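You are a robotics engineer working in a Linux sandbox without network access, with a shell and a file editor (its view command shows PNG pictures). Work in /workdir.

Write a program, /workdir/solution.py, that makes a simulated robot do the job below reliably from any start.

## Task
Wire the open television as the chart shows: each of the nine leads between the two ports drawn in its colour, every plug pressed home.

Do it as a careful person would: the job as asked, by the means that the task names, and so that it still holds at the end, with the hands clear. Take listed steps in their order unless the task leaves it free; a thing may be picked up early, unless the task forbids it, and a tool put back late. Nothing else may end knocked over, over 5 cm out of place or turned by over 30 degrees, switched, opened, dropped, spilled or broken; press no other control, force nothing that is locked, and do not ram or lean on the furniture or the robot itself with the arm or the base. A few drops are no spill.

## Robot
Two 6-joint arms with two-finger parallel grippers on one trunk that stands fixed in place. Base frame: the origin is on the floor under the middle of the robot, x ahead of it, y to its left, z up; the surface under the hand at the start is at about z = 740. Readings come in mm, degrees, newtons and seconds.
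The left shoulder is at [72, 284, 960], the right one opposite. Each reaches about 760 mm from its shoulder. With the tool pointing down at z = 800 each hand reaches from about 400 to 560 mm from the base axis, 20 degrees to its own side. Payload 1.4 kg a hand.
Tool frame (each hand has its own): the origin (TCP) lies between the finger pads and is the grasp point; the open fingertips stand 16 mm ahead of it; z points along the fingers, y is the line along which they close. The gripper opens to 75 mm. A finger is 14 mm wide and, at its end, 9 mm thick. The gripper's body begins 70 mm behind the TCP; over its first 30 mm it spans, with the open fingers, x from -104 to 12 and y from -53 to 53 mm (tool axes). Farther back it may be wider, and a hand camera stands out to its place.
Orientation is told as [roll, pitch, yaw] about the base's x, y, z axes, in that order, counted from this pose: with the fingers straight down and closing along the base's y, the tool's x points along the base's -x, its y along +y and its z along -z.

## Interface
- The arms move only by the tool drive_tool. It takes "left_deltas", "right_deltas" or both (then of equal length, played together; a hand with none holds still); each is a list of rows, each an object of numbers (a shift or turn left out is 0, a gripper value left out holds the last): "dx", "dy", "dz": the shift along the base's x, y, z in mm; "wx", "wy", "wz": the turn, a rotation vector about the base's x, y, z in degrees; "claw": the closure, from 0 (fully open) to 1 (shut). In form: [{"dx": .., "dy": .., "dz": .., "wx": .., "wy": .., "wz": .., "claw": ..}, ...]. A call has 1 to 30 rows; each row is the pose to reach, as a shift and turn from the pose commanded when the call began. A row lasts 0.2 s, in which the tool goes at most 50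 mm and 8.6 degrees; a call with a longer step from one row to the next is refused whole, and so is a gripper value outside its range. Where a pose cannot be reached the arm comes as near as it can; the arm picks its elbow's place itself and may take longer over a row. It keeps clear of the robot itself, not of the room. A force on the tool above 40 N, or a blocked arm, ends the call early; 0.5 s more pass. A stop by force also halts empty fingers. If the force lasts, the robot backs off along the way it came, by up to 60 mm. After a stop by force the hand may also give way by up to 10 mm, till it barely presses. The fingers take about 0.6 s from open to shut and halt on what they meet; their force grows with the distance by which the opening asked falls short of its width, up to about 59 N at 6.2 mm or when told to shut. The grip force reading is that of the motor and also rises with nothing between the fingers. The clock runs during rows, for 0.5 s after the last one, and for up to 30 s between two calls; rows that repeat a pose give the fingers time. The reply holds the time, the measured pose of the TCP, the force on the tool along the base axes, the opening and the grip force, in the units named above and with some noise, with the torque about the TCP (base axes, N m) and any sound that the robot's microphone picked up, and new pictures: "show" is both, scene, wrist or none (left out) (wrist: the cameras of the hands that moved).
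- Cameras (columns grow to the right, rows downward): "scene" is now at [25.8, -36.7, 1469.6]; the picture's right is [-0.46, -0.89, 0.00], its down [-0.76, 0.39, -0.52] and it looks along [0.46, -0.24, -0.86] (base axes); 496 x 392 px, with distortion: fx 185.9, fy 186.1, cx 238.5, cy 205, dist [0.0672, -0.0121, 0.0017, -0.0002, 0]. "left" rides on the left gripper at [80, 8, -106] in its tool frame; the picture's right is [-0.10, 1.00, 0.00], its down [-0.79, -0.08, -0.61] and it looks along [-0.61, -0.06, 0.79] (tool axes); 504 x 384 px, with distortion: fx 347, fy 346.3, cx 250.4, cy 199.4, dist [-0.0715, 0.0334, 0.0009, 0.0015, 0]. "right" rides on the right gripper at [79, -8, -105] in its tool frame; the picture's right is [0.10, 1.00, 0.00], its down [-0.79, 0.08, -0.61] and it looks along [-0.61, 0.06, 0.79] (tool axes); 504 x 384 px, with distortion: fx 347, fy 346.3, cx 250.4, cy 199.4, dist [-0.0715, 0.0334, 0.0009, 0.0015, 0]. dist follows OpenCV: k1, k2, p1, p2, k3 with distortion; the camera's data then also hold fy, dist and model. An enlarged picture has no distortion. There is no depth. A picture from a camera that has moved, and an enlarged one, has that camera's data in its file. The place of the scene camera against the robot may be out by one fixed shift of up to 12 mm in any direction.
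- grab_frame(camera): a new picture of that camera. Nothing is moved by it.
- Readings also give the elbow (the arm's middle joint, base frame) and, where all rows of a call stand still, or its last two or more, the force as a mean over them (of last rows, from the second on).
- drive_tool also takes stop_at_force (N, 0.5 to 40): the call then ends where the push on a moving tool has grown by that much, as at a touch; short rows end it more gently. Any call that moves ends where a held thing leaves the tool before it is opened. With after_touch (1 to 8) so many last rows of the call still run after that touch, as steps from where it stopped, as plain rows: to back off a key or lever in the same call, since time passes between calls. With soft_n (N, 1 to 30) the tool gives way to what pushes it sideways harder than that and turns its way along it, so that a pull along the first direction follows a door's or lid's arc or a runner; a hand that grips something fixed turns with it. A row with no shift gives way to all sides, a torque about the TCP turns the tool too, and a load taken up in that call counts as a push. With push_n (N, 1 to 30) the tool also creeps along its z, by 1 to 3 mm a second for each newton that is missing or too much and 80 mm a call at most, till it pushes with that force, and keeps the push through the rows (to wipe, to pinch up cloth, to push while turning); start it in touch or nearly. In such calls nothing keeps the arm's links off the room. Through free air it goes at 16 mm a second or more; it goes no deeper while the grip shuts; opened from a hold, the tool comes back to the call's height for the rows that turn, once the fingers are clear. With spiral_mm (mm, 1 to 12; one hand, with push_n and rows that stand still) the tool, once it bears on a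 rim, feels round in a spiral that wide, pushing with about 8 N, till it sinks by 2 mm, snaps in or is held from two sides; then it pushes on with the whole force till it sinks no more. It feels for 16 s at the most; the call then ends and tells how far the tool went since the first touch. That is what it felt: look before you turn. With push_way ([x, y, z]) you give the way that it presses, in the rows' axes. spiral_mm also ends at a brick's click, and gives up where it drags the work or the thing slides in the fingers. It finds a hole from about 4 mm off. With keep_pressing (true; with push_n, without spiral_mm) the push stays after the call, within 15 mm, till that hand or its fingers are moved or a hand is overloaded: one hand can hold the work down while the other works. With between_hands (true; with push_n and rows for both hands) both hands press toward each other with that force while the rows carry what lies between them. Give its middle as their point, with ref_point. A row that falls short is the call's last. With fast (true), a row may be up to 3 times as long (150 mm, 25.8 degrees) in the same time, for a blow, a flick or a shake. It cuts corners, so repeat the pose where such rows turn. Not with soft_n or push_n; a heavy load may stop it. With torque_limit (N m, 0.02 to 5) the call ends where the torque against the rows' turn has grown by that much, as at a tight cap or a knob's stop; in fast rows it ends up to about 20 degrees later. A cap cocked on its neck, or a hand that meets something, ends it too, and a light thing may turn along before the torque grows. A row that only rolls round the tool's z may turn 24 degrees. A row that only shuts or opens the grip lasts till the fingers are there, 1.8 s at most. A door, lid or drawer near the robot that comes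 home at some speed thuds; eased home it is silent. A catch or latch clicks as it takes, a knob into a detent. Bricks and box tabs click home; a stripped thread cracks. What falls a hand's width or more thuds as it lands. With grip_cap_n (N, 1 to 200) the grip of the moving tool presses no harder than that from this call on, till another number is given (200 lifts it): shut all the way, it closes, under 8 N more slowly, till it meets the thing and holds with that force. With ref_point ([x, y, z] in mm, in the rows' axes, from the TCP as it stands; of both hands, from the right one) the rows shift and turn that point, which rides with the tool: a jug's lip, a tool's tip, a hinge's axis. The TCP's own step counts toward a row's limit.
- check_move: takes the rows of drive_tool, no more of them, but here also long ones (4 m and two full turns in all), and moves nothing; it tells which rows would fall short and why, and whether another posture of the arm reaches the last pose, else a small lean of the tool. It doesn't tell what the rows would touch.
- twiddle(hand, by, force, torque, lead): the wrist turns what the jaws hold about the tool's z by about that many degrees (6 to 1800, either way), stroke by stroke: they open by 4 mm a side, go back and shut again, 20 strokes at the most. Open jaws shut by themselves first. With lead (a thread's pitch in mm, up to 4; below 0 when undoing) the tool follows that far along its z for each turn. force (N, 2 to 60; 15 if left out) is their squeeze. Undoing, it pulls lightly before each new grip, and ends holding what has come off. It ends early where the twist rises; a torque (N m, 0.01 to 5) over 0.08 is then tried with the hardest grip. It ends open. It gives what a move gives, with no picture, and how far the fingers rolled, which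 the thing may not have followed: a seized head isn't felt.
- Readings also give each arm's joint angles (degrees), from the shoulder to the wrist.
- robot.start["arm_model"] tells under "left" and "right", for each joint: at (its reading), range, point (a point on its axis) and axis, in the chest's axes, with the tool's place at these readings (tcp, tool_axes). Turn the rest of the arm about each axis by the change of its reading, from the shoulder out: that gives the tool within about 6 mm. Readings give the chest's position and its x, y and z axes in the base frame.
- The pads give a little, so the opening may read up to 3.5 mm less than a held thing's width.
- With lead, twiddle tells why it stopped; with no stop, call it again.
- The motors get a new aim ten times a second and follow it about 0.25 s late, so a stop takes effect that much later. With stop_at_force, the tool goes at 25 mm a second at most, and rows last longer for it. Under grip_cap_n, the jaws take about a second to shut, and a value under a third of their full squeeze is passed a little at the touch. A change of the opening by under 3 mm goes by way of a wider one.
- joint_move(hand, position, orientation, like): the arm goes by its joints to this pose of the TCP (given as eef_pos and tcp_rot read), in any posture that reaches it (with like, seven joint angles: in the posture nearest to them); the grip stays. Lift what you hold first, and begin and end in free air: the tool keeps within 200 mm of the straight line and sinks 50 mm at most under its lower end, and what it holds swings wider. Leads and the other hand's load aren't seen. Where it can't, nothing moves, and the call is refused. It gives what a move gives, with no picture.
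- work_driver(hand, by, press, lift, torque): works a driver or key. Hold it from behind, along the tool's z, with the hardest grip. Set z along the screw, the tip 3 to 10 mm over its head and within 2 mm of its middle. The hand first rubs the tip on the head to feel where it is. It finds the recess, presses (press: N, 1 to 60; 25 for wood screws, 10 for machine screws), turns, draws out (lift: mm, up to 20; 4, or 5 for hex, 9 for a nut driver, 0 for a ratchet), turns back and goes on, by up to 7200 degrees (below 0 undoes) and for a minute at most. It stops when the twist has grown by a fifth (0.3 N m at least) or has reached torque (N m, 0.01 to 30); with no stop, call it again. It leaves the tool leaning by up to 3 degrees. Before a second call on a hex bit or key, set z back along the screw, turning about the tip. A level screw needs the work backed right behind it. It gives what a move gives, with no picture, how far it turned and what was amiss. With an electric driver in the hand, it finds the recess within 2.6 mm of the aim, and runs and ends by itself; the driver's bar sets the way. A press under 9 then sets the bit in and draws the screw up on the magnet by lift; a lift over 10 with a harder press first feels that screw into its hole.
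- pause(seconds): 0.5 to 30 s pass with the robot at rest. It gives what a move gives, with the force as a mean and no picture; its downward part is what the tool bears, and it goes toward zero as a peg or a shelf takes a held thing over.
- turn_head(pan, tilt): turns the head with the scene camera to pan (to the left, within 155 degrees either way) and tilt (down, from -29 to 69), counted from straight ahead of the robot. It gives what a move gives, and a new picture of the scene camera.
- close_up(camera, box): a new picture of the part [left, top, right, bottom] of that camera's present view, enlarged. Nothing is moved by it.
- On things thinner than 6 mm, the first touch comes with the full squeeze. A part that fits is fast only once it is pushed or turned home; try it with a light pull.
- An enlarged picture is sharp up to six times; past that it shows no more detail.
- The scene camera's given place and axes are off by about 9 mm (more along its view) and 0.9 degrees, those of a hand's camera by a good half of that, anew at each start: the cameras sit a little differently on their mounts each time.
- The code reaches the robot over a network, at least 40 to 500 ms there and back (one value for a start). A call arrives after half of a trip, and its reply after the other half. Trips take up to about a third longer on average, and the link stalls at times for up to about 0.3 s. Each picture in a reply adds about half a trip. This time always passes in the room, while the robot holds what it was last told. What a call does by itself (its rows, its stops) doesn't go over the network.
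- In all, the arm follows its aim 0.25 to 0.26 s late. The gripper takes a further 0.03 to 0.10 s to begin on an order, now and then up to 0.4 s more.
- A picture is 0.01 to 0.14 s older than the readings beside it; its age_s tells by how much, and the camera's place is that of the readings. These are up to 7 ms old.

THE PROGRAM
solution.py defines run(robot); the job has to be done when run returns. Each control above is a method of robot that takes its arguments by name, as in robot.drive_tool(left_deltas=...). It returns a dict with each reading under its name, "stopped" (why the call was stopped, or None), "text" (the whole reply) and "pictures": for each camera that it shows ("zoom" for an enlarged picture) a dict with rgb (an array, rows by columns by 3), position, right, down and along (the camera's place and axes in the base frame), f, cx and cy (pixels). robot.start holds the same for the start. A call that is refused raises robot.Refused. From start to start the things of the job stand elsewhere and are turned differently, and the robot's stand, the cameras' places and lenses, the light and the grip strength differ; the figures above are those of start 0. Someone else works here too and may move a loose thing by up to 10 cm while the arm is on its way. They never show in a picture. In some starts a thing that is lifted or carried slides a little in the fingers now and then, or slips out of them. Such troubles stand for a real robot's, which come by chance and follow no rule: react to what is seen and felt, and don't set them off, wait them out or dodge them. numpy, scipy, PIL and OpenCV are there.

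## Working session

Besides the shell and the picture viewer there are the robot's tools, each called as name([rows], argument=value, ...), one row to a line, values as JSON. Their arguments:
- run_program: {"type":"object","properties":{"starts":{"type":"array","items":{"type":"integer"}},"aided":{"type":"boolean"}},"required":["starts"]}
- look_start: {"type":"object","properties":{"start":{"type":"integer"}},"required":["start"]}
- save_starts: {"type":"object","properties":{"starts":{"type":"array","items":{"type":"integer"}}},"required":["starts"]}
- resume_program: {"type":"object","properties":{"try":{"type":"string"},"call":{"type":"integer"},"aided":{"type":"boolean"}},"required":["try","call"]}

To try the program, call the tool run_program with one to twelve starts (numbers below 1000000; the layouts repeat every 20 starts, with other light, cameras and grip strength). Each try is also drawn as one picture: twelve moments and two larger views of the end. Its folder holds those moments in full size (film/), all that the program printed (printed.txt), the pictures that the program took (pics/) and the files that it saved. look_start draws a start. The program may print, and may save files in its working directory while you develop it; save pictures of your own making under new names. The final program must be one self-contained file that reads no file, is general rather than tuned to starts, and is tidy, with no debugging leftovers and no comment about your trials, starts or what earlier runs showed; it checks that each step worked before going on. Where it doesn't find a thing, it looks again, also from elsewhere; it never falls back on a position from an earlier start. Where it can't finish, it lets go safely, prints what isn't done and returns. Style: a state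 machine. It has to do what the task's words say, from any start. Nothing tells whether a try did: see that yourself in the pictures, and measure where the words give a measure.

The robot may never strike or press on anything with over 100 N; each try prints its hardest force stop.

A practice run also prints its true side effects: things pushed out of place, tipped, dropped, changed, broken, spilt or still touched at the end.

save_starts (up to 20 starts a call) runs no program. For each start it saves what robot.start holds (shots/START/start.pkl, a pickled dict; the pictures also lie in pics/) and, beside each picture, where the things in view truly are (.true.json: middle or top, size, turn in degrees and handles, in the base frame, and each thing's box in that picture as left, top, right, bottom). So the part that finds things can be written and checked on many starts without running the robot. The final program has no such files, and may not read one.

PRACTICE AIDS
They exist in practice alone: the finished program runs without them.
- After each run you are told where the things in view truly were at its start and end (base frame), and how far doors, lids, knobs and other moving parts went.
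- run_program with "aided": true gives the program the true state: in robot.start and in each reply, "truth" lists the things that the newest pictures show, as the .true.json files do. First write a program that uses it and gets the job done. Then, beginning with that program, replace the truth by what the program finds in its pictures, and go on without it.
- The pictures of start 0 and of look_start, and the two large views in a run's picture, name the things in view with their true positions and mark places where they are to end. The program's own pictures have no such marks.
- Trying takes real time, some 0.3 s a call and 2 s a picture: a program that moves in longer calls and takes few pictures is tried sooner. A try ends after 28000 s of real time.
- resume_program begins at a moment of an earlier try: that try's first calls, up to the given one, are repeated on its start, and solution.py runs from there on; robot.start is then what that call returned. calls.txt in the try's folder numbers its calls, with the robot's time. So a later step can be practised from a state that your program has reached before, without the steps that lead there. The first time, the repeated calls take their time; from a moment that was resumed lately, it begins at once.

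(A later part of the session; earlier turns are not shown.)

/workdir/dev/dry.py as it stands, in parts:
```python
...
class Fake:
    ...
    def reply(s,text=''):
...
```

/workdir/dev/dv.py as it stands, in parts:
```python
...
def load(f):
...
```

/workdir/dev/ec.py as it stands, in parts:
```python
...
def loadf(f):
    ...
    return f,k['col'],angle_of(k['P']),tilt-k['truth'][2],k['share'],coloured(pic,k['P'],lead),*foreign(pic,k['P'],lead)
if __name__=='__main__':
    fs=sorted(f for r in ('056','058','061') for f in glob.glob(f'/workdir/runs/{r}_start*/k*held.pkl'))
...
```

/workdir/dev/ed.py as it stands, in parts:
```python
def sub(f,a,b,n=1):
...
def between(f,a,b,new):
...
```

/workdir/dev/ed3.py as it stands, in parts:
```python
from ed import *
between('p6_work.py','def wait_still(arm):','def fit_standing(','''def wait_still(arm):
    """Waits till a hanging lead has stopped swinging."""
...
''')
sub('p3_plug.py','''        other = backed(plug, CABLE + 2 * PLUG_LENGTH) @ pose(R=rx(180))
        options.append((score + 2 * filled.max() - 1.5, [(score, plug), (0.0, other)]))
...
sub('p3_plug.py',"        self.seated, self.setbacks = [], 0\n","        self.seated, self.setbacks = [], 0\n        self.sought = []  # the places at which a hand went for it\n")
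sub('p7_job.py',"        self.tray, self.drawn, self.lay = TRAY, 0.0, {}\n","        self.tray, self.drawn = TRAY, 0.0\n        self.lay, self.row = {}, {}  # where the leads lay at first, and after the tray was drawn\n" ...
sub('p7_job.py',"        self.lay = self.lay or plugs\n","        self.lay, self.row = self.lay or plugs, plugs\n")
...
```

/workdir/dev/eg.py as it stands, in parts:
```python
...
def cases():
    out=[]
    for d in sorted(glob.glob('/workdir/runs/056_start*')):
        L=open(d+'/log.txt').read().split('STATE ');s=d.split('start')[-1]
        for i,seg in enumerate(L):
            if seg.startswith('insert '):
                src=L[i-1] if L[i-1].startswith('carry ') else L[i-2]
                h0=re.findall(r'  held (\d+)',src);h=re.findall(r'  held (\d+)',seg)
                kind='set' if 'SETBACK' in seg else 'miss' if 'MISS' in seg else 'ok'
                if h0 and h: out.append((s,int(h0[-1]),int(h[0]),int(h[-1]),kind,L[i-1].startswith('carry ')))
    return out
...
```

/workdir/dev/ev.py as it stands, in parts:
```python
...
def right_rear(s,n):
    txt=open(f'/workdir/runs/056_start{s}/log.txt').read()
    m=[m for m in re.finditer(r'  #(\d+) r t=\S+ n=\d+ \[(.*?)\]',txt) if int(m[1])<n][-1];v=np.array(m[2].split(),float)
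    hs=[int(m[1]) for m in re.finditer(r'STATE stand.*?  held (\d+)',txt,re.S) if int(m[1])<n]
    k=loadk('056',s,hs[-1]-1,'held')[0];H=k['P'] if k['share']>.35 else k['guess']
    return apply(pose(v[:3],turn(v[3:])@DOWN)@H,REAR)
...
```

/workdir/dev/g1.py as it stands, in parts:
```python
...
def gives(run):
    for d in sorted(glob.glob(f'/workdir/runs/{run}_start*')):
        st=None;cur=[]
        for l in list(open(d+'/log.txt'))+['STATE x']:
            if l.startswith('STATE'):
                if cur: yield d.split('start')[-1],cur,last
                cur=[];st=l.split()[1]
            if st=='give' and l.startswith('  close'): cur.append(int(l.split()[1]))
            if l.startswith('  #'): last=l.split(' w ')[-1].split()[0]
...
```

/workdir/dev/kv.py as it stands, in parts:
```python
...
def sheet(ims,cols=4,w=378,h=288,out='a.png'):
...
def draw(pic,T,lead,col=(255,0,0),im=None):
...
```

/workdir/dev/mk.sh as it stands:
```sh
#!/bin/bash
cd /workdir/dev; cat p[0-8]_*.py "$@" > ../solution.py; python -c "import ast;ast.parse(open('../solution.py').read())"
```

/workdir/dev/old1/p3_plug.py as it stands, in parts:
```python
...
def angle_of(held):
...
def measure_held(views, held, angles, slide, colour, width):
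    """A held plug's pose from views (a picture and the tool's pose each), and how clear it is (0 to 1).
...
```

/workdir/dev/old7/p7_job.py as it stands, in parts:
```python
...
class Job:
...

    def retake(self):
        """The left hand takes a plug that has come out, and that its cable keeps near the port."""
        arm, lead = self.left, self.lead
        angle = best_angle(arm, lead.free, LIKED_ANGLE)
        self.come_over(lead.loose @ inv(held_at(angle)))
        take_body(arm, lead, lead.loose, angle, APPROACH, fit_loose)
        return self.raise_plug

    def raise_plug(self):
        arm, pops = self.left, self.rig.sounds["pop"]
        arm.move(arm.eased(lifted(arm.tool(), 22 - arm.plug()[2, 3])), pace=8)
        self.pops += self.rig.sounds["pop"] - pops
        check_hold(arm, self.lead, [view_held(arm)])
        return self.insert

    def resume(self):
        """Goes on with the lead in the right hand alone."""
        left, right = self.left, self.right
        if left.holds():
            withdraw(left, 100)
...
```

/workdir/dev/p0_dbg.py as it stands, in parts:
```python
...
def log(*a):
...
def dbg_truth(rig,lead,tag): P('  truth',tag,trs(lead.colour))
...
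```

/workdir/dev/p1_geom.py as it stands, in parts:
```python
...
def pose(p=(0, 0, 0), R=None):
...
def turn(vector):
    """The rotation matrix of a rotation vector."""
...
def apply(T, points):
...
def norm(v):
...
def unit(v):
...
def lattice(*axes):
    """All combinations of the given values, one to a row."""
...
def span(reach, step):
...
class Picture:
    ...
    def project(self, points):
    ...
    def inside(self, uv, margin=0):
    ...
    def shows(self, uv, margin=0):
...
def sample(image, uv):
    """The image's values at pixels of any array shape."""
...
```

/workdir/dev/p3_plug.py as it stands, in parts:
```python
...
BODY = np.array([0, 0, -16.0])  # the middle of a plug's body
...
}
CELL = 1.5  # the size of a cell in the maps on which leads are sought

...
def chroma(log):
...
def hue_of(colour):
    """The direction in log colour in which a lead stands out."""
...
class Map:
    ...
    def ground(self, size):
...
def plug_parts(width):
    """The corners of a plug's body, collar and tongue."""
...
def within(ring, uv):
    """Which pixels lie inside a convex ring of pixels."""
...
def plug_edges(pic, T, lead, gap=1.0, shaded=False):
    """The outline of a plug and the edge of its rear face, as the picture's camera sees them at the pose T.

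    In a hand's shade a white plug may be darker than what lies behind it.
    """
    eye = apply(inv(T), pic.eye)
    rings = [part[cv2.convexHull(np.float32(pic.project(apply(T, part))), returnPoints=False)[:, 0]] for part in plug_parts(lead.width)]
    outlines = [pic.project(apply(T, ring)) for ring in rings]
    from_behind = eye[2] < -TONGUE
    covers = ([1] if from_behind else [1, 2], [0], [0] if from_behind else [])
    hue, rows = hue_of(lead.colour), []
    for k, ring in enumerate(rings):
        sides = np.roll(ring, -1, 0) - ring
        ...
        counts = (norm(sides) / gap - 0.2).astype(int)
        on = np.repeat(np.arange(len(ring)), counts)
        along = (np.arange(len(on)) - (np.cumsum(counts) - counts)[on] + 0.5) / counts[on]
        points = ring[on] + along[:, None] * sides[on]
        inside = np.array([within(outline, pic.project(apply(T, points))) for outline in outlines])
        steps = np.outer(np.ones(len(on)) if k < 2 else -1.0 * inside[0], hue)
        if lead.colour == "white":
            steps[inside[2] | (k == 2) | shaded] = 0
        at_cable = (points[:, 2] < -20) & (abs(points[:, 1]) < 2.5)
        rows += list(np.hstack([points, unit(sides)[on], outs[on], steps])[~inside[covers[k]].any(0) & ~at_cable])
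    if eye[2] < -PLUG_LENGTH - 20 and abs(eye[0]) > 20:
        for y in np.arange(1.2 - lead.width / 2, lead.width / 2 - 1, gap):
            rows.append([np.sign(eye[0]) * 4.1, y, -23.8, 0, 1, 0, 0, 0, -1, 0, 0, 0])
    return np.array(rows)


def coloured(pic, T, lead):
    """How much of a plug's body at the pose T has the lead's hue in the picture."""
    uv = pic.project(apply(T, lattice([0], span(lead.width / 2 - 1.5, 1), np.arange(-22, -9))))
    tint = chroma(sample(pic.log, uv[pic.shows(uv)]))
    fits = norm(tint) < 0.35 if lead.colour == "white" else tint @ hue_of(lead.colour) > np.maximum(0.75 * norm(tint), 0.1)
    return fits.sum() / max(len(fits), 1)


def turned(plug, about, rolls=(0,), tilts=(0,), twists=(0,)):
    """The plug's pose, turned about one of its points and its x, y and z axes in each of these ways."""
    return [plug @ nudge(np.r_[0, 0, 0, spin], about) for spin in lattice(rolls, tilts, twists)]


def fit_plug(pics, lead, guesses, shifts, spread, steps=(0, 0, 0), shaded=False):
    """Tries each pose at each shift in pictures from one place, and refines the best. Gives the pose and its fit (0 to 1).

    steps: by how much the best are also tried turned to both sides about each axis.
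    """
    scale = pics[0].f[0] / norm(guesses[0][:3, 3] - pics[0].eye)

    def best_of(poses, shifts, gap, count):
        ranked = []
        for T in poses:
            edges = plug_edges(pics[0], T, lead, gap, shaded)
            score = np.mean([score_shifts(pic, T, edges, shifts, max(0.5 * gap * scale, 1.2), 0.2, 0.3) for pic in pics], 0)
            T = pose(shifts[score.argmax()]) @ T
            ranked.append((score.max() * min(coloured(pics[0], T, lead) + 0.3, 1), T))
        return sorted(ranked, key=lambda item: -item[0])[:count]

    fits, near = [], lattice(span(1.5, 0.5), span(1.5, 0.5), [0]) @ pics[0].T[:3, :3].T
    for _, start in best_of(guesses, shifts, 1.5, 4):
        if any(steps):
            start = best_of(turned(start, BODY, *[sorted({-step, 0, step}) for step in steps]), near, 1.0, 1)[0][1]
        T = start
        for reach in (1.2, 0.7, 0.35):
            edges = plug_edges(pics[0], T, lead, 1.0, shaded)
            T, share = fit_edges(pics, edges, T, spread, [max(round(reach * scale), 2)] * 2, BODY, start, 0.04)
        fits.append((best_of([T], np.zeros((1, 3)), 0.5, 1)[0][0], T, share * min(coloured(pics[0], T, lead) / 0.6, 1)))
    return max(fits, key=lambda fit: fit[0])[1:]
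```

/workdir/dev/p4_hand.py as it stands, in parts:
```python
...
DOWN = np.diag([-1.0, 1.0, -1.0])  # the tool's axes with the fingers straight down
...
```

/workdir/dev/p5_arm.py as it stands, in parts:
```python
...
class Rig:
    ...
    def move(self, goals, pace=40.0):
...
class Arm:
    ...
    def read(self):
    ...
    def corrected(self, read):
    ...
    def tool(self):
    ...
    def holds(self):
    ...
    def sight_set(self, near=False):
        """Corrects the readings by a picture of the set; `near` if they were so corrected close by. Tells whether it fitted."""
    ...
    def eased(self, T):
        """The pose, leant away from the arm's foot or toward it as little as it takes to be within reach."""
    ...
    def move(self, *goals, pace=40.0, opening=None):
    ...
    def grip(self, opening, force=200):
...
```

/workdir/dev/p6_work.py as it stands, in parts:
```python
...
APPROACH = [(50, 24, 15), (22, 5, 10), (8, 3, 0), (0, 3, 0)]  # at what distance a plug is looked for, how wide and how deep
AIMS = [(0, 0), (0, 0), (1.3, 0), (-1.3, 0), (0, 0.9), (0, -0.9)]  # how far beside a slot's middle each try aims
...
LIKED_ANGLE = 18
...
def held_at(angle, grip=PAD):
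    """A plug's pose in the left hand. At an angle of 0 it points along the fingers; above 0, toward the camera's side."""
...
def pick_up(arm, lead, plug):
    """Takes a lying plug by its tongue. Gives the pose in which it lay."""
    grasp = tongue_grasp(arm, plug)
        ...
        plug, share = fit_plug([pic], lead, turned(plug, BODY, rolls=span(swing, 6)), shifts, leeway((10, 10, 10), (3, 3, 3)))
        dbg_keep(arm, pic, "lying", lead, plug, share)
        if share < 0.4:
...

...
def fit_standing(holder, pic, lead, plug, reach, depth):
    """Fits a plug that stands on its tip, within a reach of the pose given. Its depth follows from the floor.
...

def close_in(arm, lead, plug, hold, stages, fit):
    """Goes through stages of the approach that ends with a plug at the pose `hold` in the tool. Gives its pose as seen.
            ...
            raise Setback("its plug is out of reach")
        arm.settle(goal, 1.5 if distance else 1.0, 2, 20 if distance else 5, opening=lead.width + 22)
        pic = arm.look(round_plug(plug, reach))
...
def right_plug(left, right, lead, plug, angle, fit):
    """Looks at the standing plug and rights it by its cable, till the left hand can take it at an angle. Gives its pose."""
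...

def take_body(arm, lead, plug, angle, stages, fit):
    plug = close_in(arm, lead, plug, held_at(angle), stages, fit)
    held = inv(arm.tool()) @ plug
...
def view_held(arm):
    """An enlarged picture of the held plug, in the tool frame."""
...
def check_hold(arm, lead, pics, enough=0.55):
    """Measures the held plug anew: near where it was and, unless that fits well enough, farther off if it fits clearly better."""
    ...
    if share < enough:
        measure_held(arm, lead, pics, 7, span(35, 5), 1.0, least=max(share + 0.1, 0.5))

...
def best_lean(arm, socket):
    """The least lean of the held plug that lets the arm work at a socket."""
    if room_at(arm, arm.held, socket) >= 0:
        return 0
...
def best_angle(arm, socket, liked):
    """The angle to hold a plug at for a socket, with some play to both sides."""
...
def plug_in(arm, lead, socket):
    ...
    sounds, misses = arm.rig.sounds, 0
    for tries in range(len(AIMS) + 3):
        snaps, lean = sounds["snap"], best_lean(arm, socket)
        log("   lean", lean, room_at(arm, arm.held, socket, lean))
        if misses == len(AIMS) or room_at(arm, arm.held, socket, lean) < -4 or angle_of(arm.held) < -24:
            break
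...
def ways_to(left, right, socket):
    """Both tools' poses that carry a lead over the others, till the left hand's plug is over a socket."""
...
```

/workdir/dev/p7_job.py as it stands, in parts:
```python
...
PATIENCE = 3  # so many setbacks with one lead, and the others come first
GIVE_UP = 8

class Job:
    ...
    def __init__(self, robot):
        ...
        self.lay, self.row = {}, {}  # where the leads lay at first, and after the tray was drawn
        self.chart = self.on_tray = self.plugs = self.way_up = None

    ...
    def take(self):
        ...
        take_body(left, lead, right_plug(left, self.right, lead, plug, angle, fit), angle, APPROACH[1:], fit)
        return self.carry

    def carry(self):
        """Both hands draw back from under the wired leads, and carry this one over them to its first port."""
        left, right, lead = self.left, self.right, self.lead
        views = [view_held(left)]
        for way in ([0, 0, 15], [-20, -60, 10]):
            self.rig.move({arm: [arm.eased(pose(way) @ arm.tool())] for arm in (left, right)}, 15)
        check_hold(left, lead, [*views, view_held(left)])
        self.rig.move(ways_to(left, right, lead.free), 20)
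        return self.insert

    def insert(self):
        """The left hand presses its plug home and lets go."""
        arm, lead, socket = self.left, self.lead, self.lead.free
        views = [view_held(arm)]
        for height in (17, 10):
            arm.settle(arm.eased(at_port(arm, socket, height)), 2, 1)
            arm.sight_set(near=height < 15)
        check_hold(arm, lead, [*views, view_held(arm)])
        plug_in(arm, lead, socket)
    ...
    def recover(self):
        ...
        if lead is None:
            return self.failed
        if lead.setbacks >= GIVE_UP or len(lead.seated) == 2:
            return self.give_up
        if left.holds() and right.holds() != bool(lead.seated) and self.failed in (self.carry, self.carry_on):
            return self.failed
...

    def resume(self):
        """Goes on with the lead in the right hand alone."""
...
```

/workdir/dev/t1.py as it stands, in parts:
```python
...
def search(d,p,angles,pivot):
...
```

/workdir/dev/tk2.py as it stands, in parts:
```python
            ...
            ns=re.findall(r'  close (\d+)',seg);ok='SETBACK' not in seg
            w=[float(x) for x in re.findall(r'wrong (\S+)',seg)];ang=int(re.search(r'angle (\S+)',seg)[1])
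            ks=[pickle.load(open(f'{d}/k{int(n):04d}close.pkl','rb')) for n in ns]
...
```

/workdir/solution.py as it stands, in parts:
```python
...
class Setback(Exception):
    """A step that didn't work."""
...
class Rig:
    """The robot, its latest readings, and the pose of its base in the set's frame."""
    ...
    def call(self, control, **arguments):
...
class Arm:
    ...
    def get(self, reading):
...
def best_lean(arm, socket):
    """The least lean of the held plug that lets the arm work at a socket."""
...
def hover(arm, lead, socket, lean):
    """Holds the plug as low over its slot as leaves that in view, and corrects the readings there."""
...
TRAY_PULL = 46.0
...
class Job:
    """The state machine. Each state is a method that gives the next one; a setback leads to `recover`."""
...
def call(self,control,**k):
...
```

```bash
cd /workdir/dev; sed -n '95,276p' p1_geom.py
```

```text
def backed(T, distance):
    return T @ pose(-distance * UP)


def blend(a, b, k):
    """The pose that lies the share k of the way from a to b."""
    return pose((1 - k) * a[:3, 3] + k * b[:3, 3], turn(k * turn_of(b[:3, :3] @ a[:3, :3].T)) @ a[:3, :3])


class Picture:
    """A picture with its camera, whose pose is T."""

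    def __init__(self, data):
        self.rgb = np.asarray(data["rgb"])
        self.size = np.array(self.rgb.shape[1::-1])
        axes = np.column_stack([data["right"], data["down"], data["along"]])
        self.T = pose(data["position"], Rotation.from_matrix(axes).as_matrix())
        self.f = np.array([data["f"], data.get("fy", data["f"])], float)
        self.c = np.array([data["cx"], data["cy"]], float)
        self.dist = np.array(data.get("dist", np.zeros(5)), float)
        self.log = np.log(cv2.GaussianBlur(self.rgb.astype(np.float32), (0, 0), 0.7) + 12)
        self.mask = np.zeros(self.rgb.shape[:2], np.uint8)

    @property
    def eye(self):
        return self.T[:3, 3]

    def project(self, points):
        q = (np.asarray(points, float) - self.eye) @ self.T[:3, :3]
        depth = np.maximum(q[..., 2], 1e-3)
        x, y = np.clip(q[..., 0] / depth, -2, 2), np.clip(q[..., 1] / depth, -2, 2)
        if self.dist.any():
            k1, k2, p1, p2, k3 = self.dist
            r = x * x + y * y
            g = 1 + r * (k1 + r * (k2 + r * k3))
            x, y = x * g + 2 * p1 * x * y + p2 * (r + 2 * x * x), y * g + p1 * (r + 2 * y * y) + 2 * p2 * x * y
        return np.stack([x, y], -1) * self.f + self.c

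    def rays(self, pixels):
        xy = (np.asarray(pixels, float).reshape(-1, 2) - self.c) / self.f
        if self.dist.any():
            xy = cv2.undistortPointsIter(xy[:, None], np.eye(3), self.dist, None, None, (3, 30, 1e-8))[:, 0]
        return unit(np.c_[xy, np.ones(len(xy))] @ self.T[:3, :3].T)

    def on_plane(self, pixels, frame, z):
        """Where the pixels' rays meet the level z of a frame, in that frame."""
        eye, rays = apply(inv(frame), self.eye), self.rays(pixels) @ frame[:3, :3]
        return eye + rays * ((z - eye[2]) / np.minimum(rays[:, 2:], -1e-3))

    def inside(self, uv, margin=0):
        return ((uv >= margin) & (uv <= self.size - 1 - margin)).all(-1)

    def hide(self, points, margin=0):
        """Marks what lies behind the convex body of these points as not to be used."""
        hull = cv2.convexHull(np.round(self.project(points)).astype(np.int32))
        cv2.fillConvexPoly(self.mask, hull, 1)
        if margin:
            cv2.polylines(self.mask, [hull], True, 1, 2 * margin)

    def shows(self, uv, margin=0):
        return self.inside(uv, margin) & (sample(self.mask, uv) == 0)


def sample(image, uv):
    """The image's values at pixels of any array shape."""
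    flat = np.asarray(uv, np.float32).reshape(-1, 2)
    count, width = len(flat), 1024
    flat = np.concatenate([flat, np.zeros((-count % width or width, 2), np.float32)]).reshape(-1, width, 2)
    out = cv2.remap(image, flat, None, cv2.INTER_LINEAR, borderMode=cv2.BORDER_REPLICATE)
    return out.reshape(-1, *image.shape[2:])[:count].reshape(uv.shape[:-1] + image.shape[2:])


class Edges:
    """Points on a model's edges: place, tangent, outward direction and the step in log colour from outside to inside."""

    def __init__(self):
        self.rows = []

    def line(self, a, b, out, step, gap, trim=0.0):
        a, b = np.array(a, float), np.array(b, float)
        length = norm(b - a) - 2 * trim
        count = max(int(round(length / gap)), 1)
        for k in range(count):
            along = trim + length * (k + 0.5) / count
            self.rows.append(np.r_[a + unit(b - a) * along, unit(b - a), out, step])

    def rectangle(self, x0, x1, y0, y1, z, step, gap, trim):
        self.line((x0, y0, z), (x0, y1, z), (-1, 0, 0), step, gap, trim)
        self.line((x1, y0, z), (x1, y1, z), (1, 0, 0), step, gap, trim)
        self.line((x0, y0, z), (x1, y0, z), (0, -1, 0), step, gap, trim)
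        self.line((x0, y1, z), (x1, y1, z), (0, 1, 0), step, gap, trim)

    def done(self):
        return np.array(self.rows)


def edge_pixels(pic, T, edges):
    """The pixels of a model's edge points and their outward normals in the picture."""
    P = apply(T, edges[:, :3])
    uv = pic.project(P)
    along = unit(pic.project(P + 0.2 * edges[:, 3:6] @ T[:3, :3].T) - uv)
    normal = along[:, ::-1] * [1, -1]
    outward = pic.project(P + 0.2 * edges[:, 6:9] @ T[:3, :3].T) - uv
    return uv, normal * np.where((normal * outward).sum(1) < 0, -1, 1)[:, None]


def contrast(change, step):
    """How strongly a change of log colour goes the expected way; with a step of zero, any way counts."""
    return np.where(step.any(-1), (change * step).sum(-1), 0.5 * norm(change))


def seek_edges(pic, uv, normal, step, reach):
    """Looks along each normal for the expected colour step. Gives the offset in pixels and the step's strength."""
    offsets = np.arange(-reach - 2, reach + 3.0)
    side = normal[:, None, ::-1] * [1, -1]
    line = uv[:, None] + offsets[None, :, None] * normal[:, None]
    colours = sum(sample(pic.log, line + k * side) for k in (-1, 0, 1)) / 3
    slope = contrast(colours[:, :-2] - colours[:, 2:], step[:, None])
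    near = 1 - 0.5 * (offsets[2:-2] / (reach + 1)) ** 2
    peak = (slope[:, 1:-1] >= slope[:, :-2]) & (slope[:, 1:-1] >= slope[:, 2:])
    best = (np.where(peak, np.sqrt(np.maximum(slope[:, 1:-1], 0)), 0) * near).argmax(1)
    rows = np.arange(len(uv))
    a, b, c = slope[rows, best], slope[rows, best + 1], slope[rows, best + 2]
    fine = np.clip(0.5 * (a - c) / np.minimum(a - 2 * b + c, -1e-6), -0.5, 0.5)
    return offsets[best + 2] + fine, np.where(peak[rows, best], b, 0)


def score_shifts(pic, T, edges, shifts, gap, cap=0.3, toll=0.0):
    """How many of a model's edge points fit the picture at each shift of its pose T, less a toll for each that shows.

    The colours are probed a gap of pixels to both sides, and their contrast counts up to the cap.
    """
    normal = edge_pixels(pic, T, edges)[1]
    uv = pic.project(apply(T, edges[:, :3]) + shifts[:, None])
    change = sample(pic.log, uv - gap * normal) - sample(pic.log, uv + gap * normal)
    return ((np.clip(contrast(change, edges[:, 9:12]) / cap, -1, 1) - toll) * pic.shows(uv)).sum(1)


def leeway(shifts, turns, ray=None, depth=0.0, spin=0.0):
    """How far a pose may be from its guess, as a covariance.

    If a ray is given, it may shift along it only by the depth, and turn about it by the spin more.
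    """
    spread = np.diag(np.r_[shifts, turns] ** 2.0)
    if ray is not None:
        along = np.outer(ray, ray)
        spread[:3, :3] = (np.eye(3) - along) @ spread[:3, :3] @ (np.eye(3) - along) + depth ** 2 * along
        spread[3:, 3:] += spin ** 2 * along
    return spread + 1e-6 * np.eye(6)


def fit_edges(pics, edges, T, spread, reaches, about, prior=None, floor=0.06):
    """Moves a model's pose T till its edges lie on those of the pictures. Gives the pose and the share that fits.

    spread: the leeway from the prior, in the model's axes and with turns about a point.
    """
    about, prior = np.array(about, float), T if prior is None else prior
    pull, share = np.linalg.inv(spread), 0.0
    for reach in reaches:
        rows = []
        for pic in pics:
            uv, normal = edge_pixels(pic, T, edges)
            use = pic.shows(uv, 3)
            if use.any():
                uv, normal, part = uv[use], normal[use], edges[use]
                moved = [pic.project(apply(T @ nudge(d, about), part[:, :3])) for d in 0.05 * np.eye(6)]
                slopes = [((m - uv) * normal).sum(1) / 0.05 for m in moved]
                rows += list(np.column_stack([*seek_edges(pic, uv, normal, part[:, 9:12], reach), *slopes]))
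        if len(rows) < 6:
            return T, 0.0
        miss, strength, J = np.split(np.array(rows), [1, 2], axis=1)
        miss, weight = miss[:, 0], np.clip(strength[:, 0] / floor - 1, 0, 1)
        away = inv(prior) @ T
        away = np.r_[apply(away, about) - about, turn_of(away[:3, :3])]
        x, noise = np.zeros(6), max(reach / 2.5, 1.0)
        for scale in (2.0, 1.4, 1.0, 0.7, 0.5, 0.5):
            w = weight / (1 + ((miss - J @ x) / (scale * noise)) ** 2) ** 2 / noise ** 2
            x = np.linalg.solve(J.T @ (J * w[:, None]) + pull, J.T @ (w * miss) - pull @ away)
        T = T @ nudge(x, about)
        share = float((weight * (abs(miss - J @ x) < 1.5 * noise)).mean())
    return T, share
```

```bash
cd /workdir/dev; cat > ed4.py <<'E'
from ed import *
between('p3_plug.py','def coloured(pic, T, lead):','def turned(','''def coloured(pic, T, lead):
    """How many square mm within the outline of a plug's body at the pose T have the lead's hue, and how many haven't."""
    ring = cv2.convexHull(np.float32(pic.project(apply(T, plug_parts(lead.width)[0] * [0.9, 0.9, 1]))))[:, 0]
    cell = 0.8 * pic.f[0] / norm(apply(T, BODY) - pic.eye)
    uv = lattice(*[np.arange(low + cell / 2, high, cell) for low, high in zip(ring.min(0), ring.max(0))])
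    tint = chroma(sample(pic.log, uv[within(ring, uv) & pic.shows(uv)]))
    fits = norm(tint) < 0.35 if lead.colour == "white" else tint @ hue_of(lead.colour) > np.maximum(0.75 * norm(tint), 0.1)
    return 0.64 * fits.sum(), 0.64 * (~fits).sum()


''')
sub('p3_plug.py','''            ranked.append((score.max() * min(coloured(pics[0], T, lead) + 0.3, 1), T))
''','''            own, foreign = np.mean([coloured(pic, T, lead) for pic in pics], 0)
            ranked.append((gap * score.max() + AREA_WORTH * (own * (lead.colour != "white") - foreign), T))
''')
sub('p3_plug.py','''        fits.append((best_of([T], np.zeros((1, 3)), 0.5, 1)[0][0], T, share * min(coloured(pics[0], T, lead) / 0.6, 1)))
''','''        own, foreign = coloured(pics[0], T, lead)
        fits.append((best_of([T], np.zeros((1, 3)), 0.5, 1)[0][0], T, share * min(own / (own + foreign + 1) / 0.6, 1)))
''')
sub('p3_plug.py','''CELL = 1.5 ''','''AREA_WORTH = 0.2  # in a fit, a square mm of the right colour counts as so many mm of outline
CELL = 1.5 ''')
sub('p3_plug.py','''        at_cable = (points[:, 2] < -20) & (abs(points[:, 1]) < 2.5)
        rows += list(np.hstack([points, unit(sides)[on], outs[on], steps])[~inside[covers[k]].any(0) & ~at_cable])
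''','''        lost = inside[covers[k]].any(0) | (points[:, 2] < -20) & (abs(points[:, 1]) < 2.5)
        if k and (k == 1 or from_behind):
            lost |= within(outlines[0], pic.project(apply(T, points - CLEAR[k] * outs[on])))
        rows += list(np.hstack([points, unit(sides)[on], outs[on], steps])[~lost])
''')
sub('p3_plug.py','''CELL = 1.5 ''','''CLEAR = [0, 0, 0.8]
CELL = 1.5 ''')
E
cat ed.py; python ed4.py
cat > e2.py <<'E'
import glob,re,pickle,sys,time,random
from ec import *
import ec,all as A
def setv(**k):
    for n,v in k.items(): fit_plug.__globals__[n]=v
class Fake:
    name='left'
def held1(f):
    k,pic,lead=loadf(f);arm=Fake();arm.held=k['guess']
    sh=measure_held(arm,lead,[pic],7,span(35,5),1.0,least=-1)
    W=k['tool']@arm.held
    return f,k['col'],angle_of(arm.held),np.degrees(np.arccos(-W[2,2]))-k['truth'][2],sh
def subset():
    R=pickle.load(open('ec.pkl','rb'));random.seed(1)
    stale=('80/k0268','82/k0110','84/k0973','85/k0152','85/k0685','424/k0155')
    bad=[r for r in R if abs(r[3])>12 and not any(s in r[0] for s in stale)]
    neg=[r for r in R if abs(r[3])<5 and r[2]<0];low=[r for r in R if abs(r[3])<5 and r[4]<.55]
    return sorted({r[0] for r in bad+random.sample(neg,min(len(neg),15))+random.sample(low,30)+random.sample([r for r in R if abs(r[3])<5],20)})
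def rep(name):
    t=time.time()
    with Pool(2) as p: R=p.map(held1,subset(),2)
    e=np.array([abs(r[3]) for r in R]);print(name,len(R),'>7:',(e>7).sum(),'>12:',(e>12).sum(),'t',round(time.time()-t))
    print('  ',[(r[0][18:-8].replace('start','').replace('/k',':'),r[1][:3],round(r[2]),round(r[3]),round(r[4],2)) for r in R if abs(r[3])>7])
    return R
fit_plug.__globals__['dbg_keep']=lambda *a,**k:None
if __name__=='__main__':
    rep('new')
    setv(AREA_WORTH=0.0);rep('noarea')
E
python e2.py
```

```text
def sub(f,a,b,n=1):
    s=open(f).read();assert s.count(a)>=1,(f,a[:60]);assert n==0 or s.count(a)==n,(f,a[:60],s.count(a));open(f,'w').write(s.replace(a,b))
def between(f,a,b,new):
    s=open(f).read();i=s.index(a);j=s.index(b,i+1) if b else len(s);open(f,'w').write(s[:i]+new+s[j:])
new 96 >7: 31 >12: 19 t 13
   [('80:0778', 'yel', 26, 19, 0.61), ('85:0164', 'pin', 39, 9, 0.71), ('89:0147', 'pin', 35, 11, 0.65), ('89:0201', 'bro', -7, -9, 0.55), ('89:0221', 'bro', 10, 23, 0.59), ('89:1133', 'gre', 37, 37, 0.7), ('91:0986', 'yel', 54, 28, 0.61), ('91:1025', 'yel', 55, 25, 0.73), ('91:1027', 'yel', 35, 9, 0.53), ('92:0319', 'whi', 44, 9, 0.73), ('92:0999', 'gre', 37, 33, 0.73), ('94:0365', 'whi', 41, -15, 0.57), ('98:0208', 'bro', 6, -26, 0.67), ('98:0429', 'whi', 59, 28, 0.58), ('98:1325', 'gre', 41, 30, 0.72), ('99:0222', 'bro', 29, 29, 0.63), ('99:0280', 'bro', 36, 9, 0.69), ('99:0283', 'bro', 37, 11, 0.46), ('104:0171', 'bro', 17, 8, 0.57), ('104:0173', 'bro', 21, 12, 0.71), ('112:0239', 'yel', 33, 24, 0.74), ('112:0249', 'yel', 59, 25, 0.59), ('119:0119', 'bro', 31, 32, 0.49), ('119:0281', 'gre', 35, 21, 0.49), ('418:0102', 'bro', 16, -29, 0.55), ('419:0087', 'bro', -21, -7, 0.5), ('419:0098', 'bro', -5, -9, 0.52), ('420:0280', 'gre', 23, 14, 0.57), ('424:0115',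 'bro', -5, 8, 0.71), ('449:0105', 'bro', 8, -23, 0.62), ('449:0113', 'bro', -4, 13, 0.52)]
noarea 96 >7: 34 >12: 20 t 14
   [('85:0164', 'pin', 39, 9, 0.71), ('89:0147', 'pin', 35, 11, 0.65), ('89:0201', 'bro', 15, -19, 0.66), ('89:0221', 'bro', 10, 23, 0.59), ('89:1133', 'gre', 37, 37, 0.7), ('91:0986', 'yel', 54, 28, 0.61), ('91:1025', 'yel', 55, 25, 0.73), ('91:1027', 'yel', 35, 9, 0.53), ('92:0319', 'whi', 44, 9, 0.73), ('92:0999', 'gre', 38, 34, 0.66), ('94:0365', 'whi', 41, -15, 0.57), ('98:0208', 'bro', 6, -26, 0.67), ('98:0429', 'whi', 68, 37, 0.54), ('98:0438', 'whi', -10, 36, 0.54), ('98:1325', 'gre', 41, 30, 0.72), ('99:0222', 'bro', 29, 29, 0.63), ('99:0280', 'bro', 36, 9, 0.69), ('99:0283', 'bro', 37, 11, 0.46), ('99:0291', 'bro', 17, -9, 0.53), ('104:0171', 'bro', 17, 8, 0.57), ('104:0173', 'bro', 21, 12, 0.71), ('104:0185', 'bro', 19, 9, 0.68), ('112:0239', 'yel', 33, 24, 0.74), ('112:0249', 'yel', 59, 25, 0.59), ('119:0119', 'bro', 31, 32, 0.49), ('119:0281', 'gre', 35, 21, 0.51), ('418:0102', 'bro', 16, -29, 0.55), ('419:0087', 'bro', -21, -7, 0.54), ('419:0098', 'bro', -5, -9, 0.52), ('419:0109', 'bro', 7, 9, 0.54), ('419:0124', 'bro', 27, 18, 0.67), ('424:0115', 'bro', -5, 8, 0.71), ('449:0105', 'bro', 8, -23, 0.62), ('449:0113', 'bro', 18, 34, 0.56)]
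```

```bash
cd /workdir/dev; cat > e3.py <<'E'
from e2 import *
ims=[]
for a in sys.argv[1:]:
    s,n=a.split(':');f=[f for f in glob.glob(f'/workdir/runs/0[56][168]_start{s}/k{int(n):04d}held.pkl')][0]
    k,pic,lead=loadf(f);arm=Fake();arm.held=k['guess']
    sh=measure_held(arm,lead,[pic],7,span(35,5),1.0,least=-1)
    ims.append((draw(pic,arm.held,lead),f"{a} {sh:.2f} a={angle_of(arm.held):.0f} guess {angle_of(k['guess']):.0f}"))
sheet(ims)
E
python e3.py 89:1133 92:999 98:1325 99:222 119:119 98:208 449:105 418:102 80:778 91:986 119:281 89:221
```

```text
(no output)
```

View /workdir/dev/a.png

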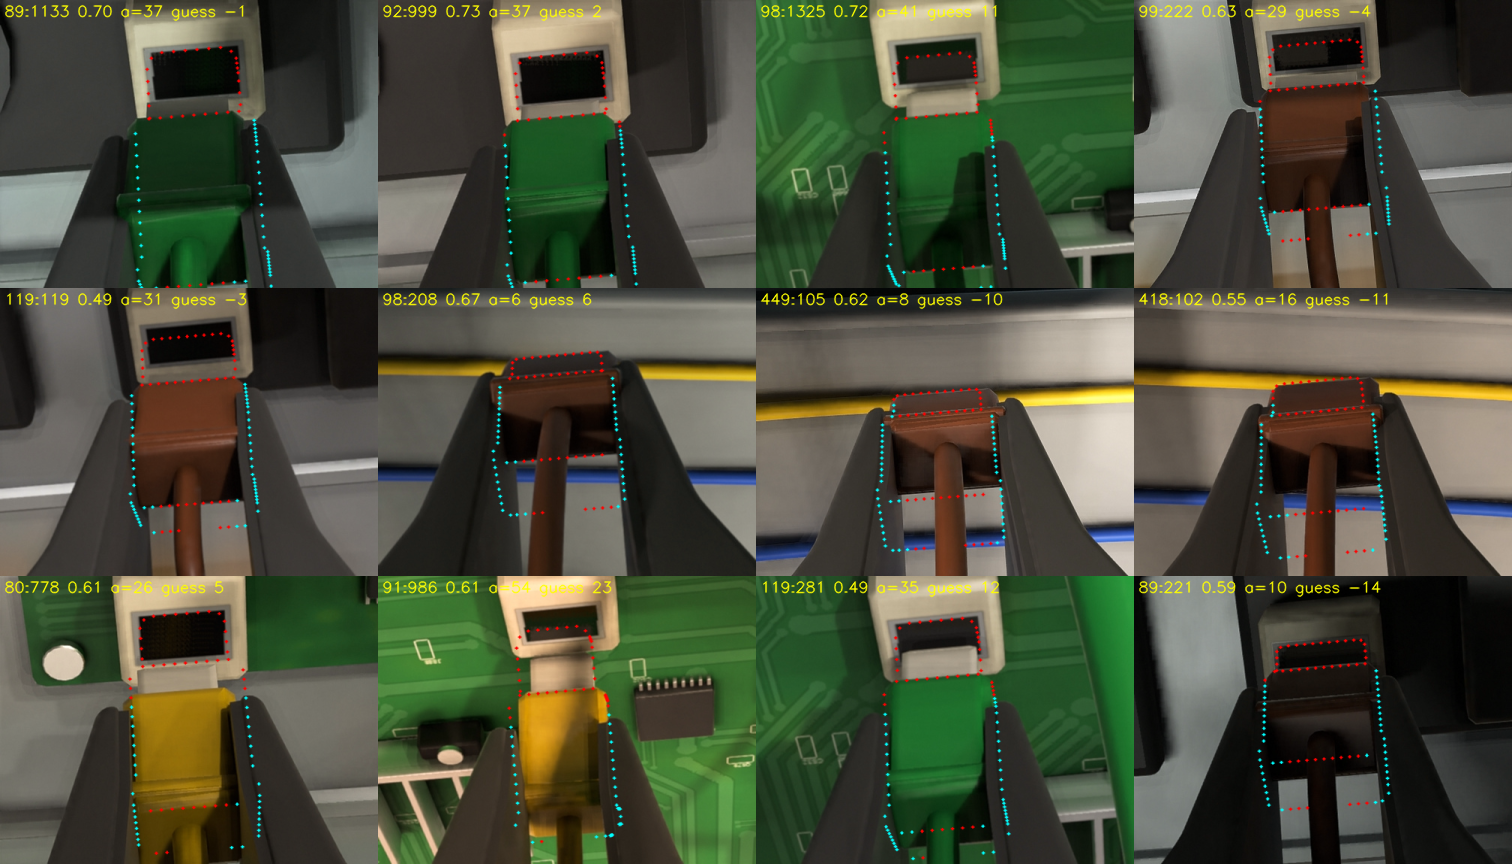

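```bash
cd /workdir/dev; cat > e4.py <<'E'
from e2 import *
def cases():
    out=[]
    for run in ('056','061'):
      for d in sorted(glob.glob(f'/workdir/runs/{run}_start*')):
        txt=open(d+'/log.txt').read();L=txt.split('STATE ');s=d.split('start')[-1]
        for i,seg in enumerate(L):
            if seg.startswith('take ') and L[i-2].startswith('pick'):
                c=re.findall(r'  close (\d+).*true (\S+)',seg)
                if c and c[0][1]!='None' and float(c[0][1])<40:
                    ns=[int(x[0]) for x in c];pre='STATE '.join(L[:i+1]);hs=int(re.findall(r'  held (\d+)',L[i-1])[0])
                    rs=[np.array([m for m in re.finditer(r'  #(\d+) r t=\S+ n=\d+ \[(.*?)\]',pre) if int(m[1])<n][-1][2].split(),float) for n in ns]
                    out.append((d,ns,len(re.findall('wrong',seg)),hs,rs,int(re.search(r'angle (\S+)',seg)[1])))
    return out
class Holder:
    def __init__(s,T): s.T=T
    def plug(s): return s.T
def one(c):
    d,ns,w,hs,rs,angle=c;k=loadf(f'{d}/k{hs:04d}held.pkl')[0];H=k['P'] if k['share']>.35 else k['guess'];res=[]
    for j,(n,v) in enumerate(zip(ns,rs)):
        k,pic,lead=loadf(f'{d}/k{n:04d}close.pkl');_,reach,depth=APPROACH[max(j-w+1,0)]
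        if j<w: plug=k['guess']
        found,share=(k['P'],k['share']) if LOGGED[0] else fit_standing(Holder(pose(v[:3],turn(v[3:])@DOWN)@H),pic,lead,plug,reach,depth)
        if share>0.35 and (reach>10 or norm(apply(found,BODY)-apply(plug,BODY))<2*reach+depth): plug=found
        res.append((np.degrees(np.arccos(-plug[2,2]))-k['truth'][2],share))
    return d[-8:].replace('start','').replace('tart',''),ns[0],lead.colour[:3],angle,np.array(res)
LOGGED=[False];C=cases()
def rep(name):
    t=time.time()
    with Pool(2) as p: R=p.map(one,C,2)
    e0=np.array([abs(r[4][0,0]) for r in R]);e=np.array([abs(r[4][-1,0]) for r in R]);sh=np.concatenate([r[4][:,1] for r in R])
    print(name,len(R),'first',np.percentile(e0,[50,90,100]),'last',np.percentile(e,[50,90,100]),'share',np.percentile(sh,[2,10,50]),'t',round(time.time()-t))
    print('  ',[(*r[:4],r[4][:,0].round().astype(int).tolist()) for r in R if abs(r[4][:,0]).max()>9])
if __name__=='__main__':
    LOGGED[0]=True;rep('logged');LOGGED[0]=False
    rep('new')
    setv(AREA_WORTH=0.0);rep('noarea')
E
python e4.py
```

```text
logged 84 first [ 1.68  6.75 10.97] last [ 3.26  8.81 46.07] share [0.42 0.55 0.74] t 2
   [('_82', 159, 'bro', 9, [9, 1, 3, 5]), ('_83', 301, 'whi', 18, [-3, 15, -2, 2, 7]), ('_84', 291, 'whi', 18, [1, 3, 19, 26, 24]), ('_84', 1041, 'gre', 6, [11, 1, -1, -1, 0]), ('_85', 314, 'whi', 18, [0, 0, 2, 14]), ('_87', 697, 'yel', 12, [7, 9, 10, 2]), ('_89', 310, 'whi', 12, [2, -45, -46]), ('_91', 408, 'blu', 18, [-2, 13, -25, -22, -28, -29]), ('_94', 948, 'gre', 9, [9, 1, 0, 1]), ('_98', 191, 'bro', -12, [3, 0, -1, 0, 1, -23]), ('_99', 474, 'blu', 18, [3, 5, 6, 11]), ('_99', 1217, 'gre', 9, [-4, 11, -16]), ('113', 192, 'yel', 6, [-1, -1, -1, 9]), ('419', 67, 'bro', -12, [3, -17, -13, -16, -15, -16])]
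new 84 first [ 1.52  5.42 13.52] last [ 1.54  7.5  40.  ] share [0.42 0.56 0.74] t 170
   [('_84', 291, 'whi', 18, [-2, 3, 11, 7, 7]), ('_87', 167, 'bro', -6, [-14, -4, -3, -2, -2]), ('_87', 697, 'yel', 12, [8, 9, 9, 10]), ('_89', 310, 'whi', 12, [6, -39, -40]), ('113', 192, 'yel', 6, [-1, -1, -1, 9]), ('419', 67, 'bro', -12, [2, -4, -13, -16, -16, -18])]
noarea 84 first [ 1.62  6.16 25.49] last [ 1.54  6.26 40.  ] share [0.39 0.57 0.74] t 140
   [('_84', 291, 'whi', 18, [-2, 3, 11, 11, 11]), ('_87', 167, 'bro', -6, [-25, -4, -3, -2, -2]), ('_87', 697, 'yel', 12, [8, 9, 9, 10]), ('_89', 310, 'whi', 12, [6, -39, -40]), ('_94', 712, 'yel', 12, [9, 9, 6, 4]), ('_94', 948, 'gre', 9, [10, 10, 9, 8]), ('113', 192, 'yel', 6, [-1, 0, -1, 9]), ('419', 67, 'bro', -12, [2, -17, -13, -16, -16, -18])]
```

```bash
cd /workdir/dev; cat > ed5.py <<'E'
from ed import *
sub('p3_plug.py','CLEAR = [0, 0, 0.8]\n','')
sub('p3_plug.py','''        if k and (k == 1 or from_behind):
            lost |= within(outlines[0], pic.project(apply(T, points - CLEAR[k] * outs[on])))
''','''        if k == 2 and from_behind:
            lost |= within(outlines[0], pic.project(apply(T, points - 0.8 * outs[on])))
''')
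sub('p3_plug.py','''    In a hand's shade a white plug may be darker than what lies behind it.
''','''    A tongue that barely shows past the body is left out. In a hand's shade a white plug may be darker than its ground.
''')
sub('p6_work.py','least=max(share + 0.1, 0.5))','least=max(share + 0.15, 0.75))')
sub('p6_work.py','for tries in range(len(AIMS) + 3):','for tries in range(len(AIMS)):')
sub('p6_work.py','if misses == len(AIMS) or room_at','if room_at')
sub('p6_work.py','def close_in(arm, lead, plug, hold, stages, fit):','def close_in(arm, lead, plug, hold, stages, fit, play=22):')
sub('p6_work.py','20 if distance else 5, opening=lead.width + 22)','20 if distance else 5, opening=lead.width + play)')
sub('p6_work.py','''def take_body(arm, lead, plug, angle, stages, fit):
    plug = close_in(arm, lead, plug, held_at(angle), stages, fit)''','''def take_body(arm, lead, plug, angle, stages, fit, play=22):
    plug = close_in(arm, lead, plug, held_at(angle), stages, fit, play)''')
sub('p7_job.py','GIVE_UP = 8','GIVE_UP = 12')
sub('p7_job.py','self.chart = self.on_tray = self.plugs = self.way_up = None','self.chart = self.on_tray = self.plugs = self.way_up = self.trails = None')
between('p7_job.py','''        left, right, lead = self.left, self.right, self.lead
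        views = [view_held(left)]''','    def insert(self):','''        left, right, lead = self.left, self.right, self.lead
        self.trails = self.trails or {arm: [arm.aim] for arm in (left, right)}
        views = [view_held(left)]
        for way in ([0, 0, 15], [-20, -60, 10]):
            self.go({arm: [arm.eased(pose(way) @ arm.tool())] for arm in (left, right)}, 15)
        check_hold(left, lead, [*views, view_held(left)])
        self.go(ways_to(left, right, lead.free), 20)
        return self.insert

    def go(self, ways, pace):
        """Moves both hands, and keeps their poses as read for the way back."""
        for arm, way in ways.items():
            self.trails[arm] += map(arm.as_read, way)
        self.rig.move(ways, pace)

''')
sub('p7_job.py','''        return self.carry

    def carry(self):''','''        self.trails = None
        return self.carry

    def carry(self):''')
sub('p7_job.py','''            return self.failed
        return self.resume if''','''            return self.failed
        if left.holds() and right.holds() and self.failed == self.insert:
            return self.retake
        return self.resume if''')
sub('p7_job.py','''    def resume(self):''','''    def retake(self):
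        """Carries the lead back to where its plug stood, and takes that anew while it stands between the loosened fingers."""
        left, lead = self.left, self.lead
        angle, fit = best_angle(left, lead.free, LIKED_ANGLE), partial(fit_standing, self.right)
        self.rig.move({arm: [arm.corrected(T) for T in trail[:0:-1]] for arm, trail in self.trails.items()}, 15)
        left.sight_set()
        self.rig.move({arm: [arm.corrected(trail[0])] for arm, trail in self.trails.items()}, 5)
        left.held = self.trails = None
        dbg_truth(self.rig, self.lead, "back")
        if VARIANT[0] == 1:
            left.grip(lead.width + 22)
            plug = left.tool() @ held_at(angle)
            take_body(left, lead, right_plug(left, self.right, lead, plug, angle, fit), angle, APPROACH[1:], fit)
            return self.carry
        left.grip(lead.width + 5)
        take_body(left, lead, left.tool() @ held_at(angle), angle, [(0, 12, 0), (0, 3, 0)], fit, 5)
        return self.carry

    def resume(self):''')
E
python ed5.py; cat e39.py; cat e37.py; ls ../shots | tr '\n' ' '
```

```text
def ONLY(seed):
    return [('pink','white'),('brown','white'),('white','green'),('brown','white'),('white','yellow')][seed//3%5]
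_call2=Rig.call
def call2(self,control,**k):
    if self.reply['clock']>600: print('time cap');raise KeyboardInterrupt
    return _call2(self,control,**k)
Rig.call=call2
def run(robot):
    try: Job(robot).run()
    except KeyboardInterrupt: pass

_call2=Rig.call
def call2(self,control,**k):
    if self.reply['clock']>3200: print('time cap');raise KeyboardInterrupt
    return _call2(self,control,**k)
Rig.call=call2
def run(robot):
    try: Job(robot).run()
    except KeyboardInterrupt: pass
0 1 10 102 11 113 12 13 14 15 16 17 18 19 2 3 4 400 402 403 404 405 407 409 411 412 413 414 417 418 419 420 422 423 424 425 427 429 431 432 433 434 437 438 439 440 442 443 444 445 447 449 451 452 453 5 6 7 8 9 
```

```bash
cd /workdir/dev; cat > mkcfg.py <<'E'
import pickle,sys
def seed(s): return int(pickle.load(open(f'/workdir/shots/{s}/start.pkl','rb'))['pictures']['scene']['rgb'].astype(int).sum())
print('CFG=',{seed(a.split(':')[0]):(a.split(':')[1],int(a.split(':')[2])) for a in sys.argv[1:]})
E
python mkcfg.py 409:brown:2 438:brown:2 400:pink:2 402:red:2 403:white:2 404:green:2 405:blue:2 429:brown:1 437:brown:1 411:pink:1 412:red:1 413:yellow:1 > e40.py
cat >> e40.py <<'E'
VARIANT=[2];TRAY_PULL=0.0
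def ONLY(seed):
    c,VARIANT[0]=CFG.get(seed,('red',2));return [c]
_plug_in=plug_in;_FORCED=[]
def plug_in(arm,lead,socket):
    if not _FORCED:
        _FORCED.append(1);hover(arm,lead,socket,best_lean(arm,socket));arm.rig.call('pause',seconds=30);raise Setback('forced')
    _plug_in(arm,lead,socket)
def _stop(self): raise KeyboardInterrupt
Job.hand_over=_stop
_call2=Rig.call
def call2(self,control,**k):
    if self.reply['clock']>300: print('time cap');raise KeyboardInterrupt
    return _call2(self,control,**k)
Rig.call=call2
def run(robot):
    try: Job(robot).run()
    except KeyboardInterrupt: pass
E
./mk.sh e40.py; timeout 200 python dry.py ../solution.py 402 2>&1 | tail -12
```

```text
../solution.py:25: RuntimeWarning: invalid value encountered in arccos
  if tag=='held': W=tool@T;P('  held',_N[0],'a',angle_of(T),'grip',apply(T,GRIP_POINT),'moved',show(inv(guess)@T)[:3],'sh',share,'tilt',np.degrees(np.arccos(-W[2,2])),'true',t and t[2])
Traceback (most recent call last):
  File "/workdir/dev/dry.py", line 62, in <module>
    f=Fake();JOB=Job(f);JOB.run();print(round(f.r['clock']),{l.colour:l.setbacks for l in JOB.leads if l.setbacks},f.worst)
                        ~~~~~~~^^
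  File "../solution.py", line 1660, in run
    state = state()
  File "../solution.py", line 2046, in _stop
    def _stop(self): raise KeyboardInterrupt
                     ^^^^^^^^^^^^^^^^^^^^^^^
KeyboardInterrupt
```

```bash
cd /workdir/dev; grep "STATE\|SETBACK" log.txt | tail -12
```

```text
grep: log.txt: No such file or directory
```

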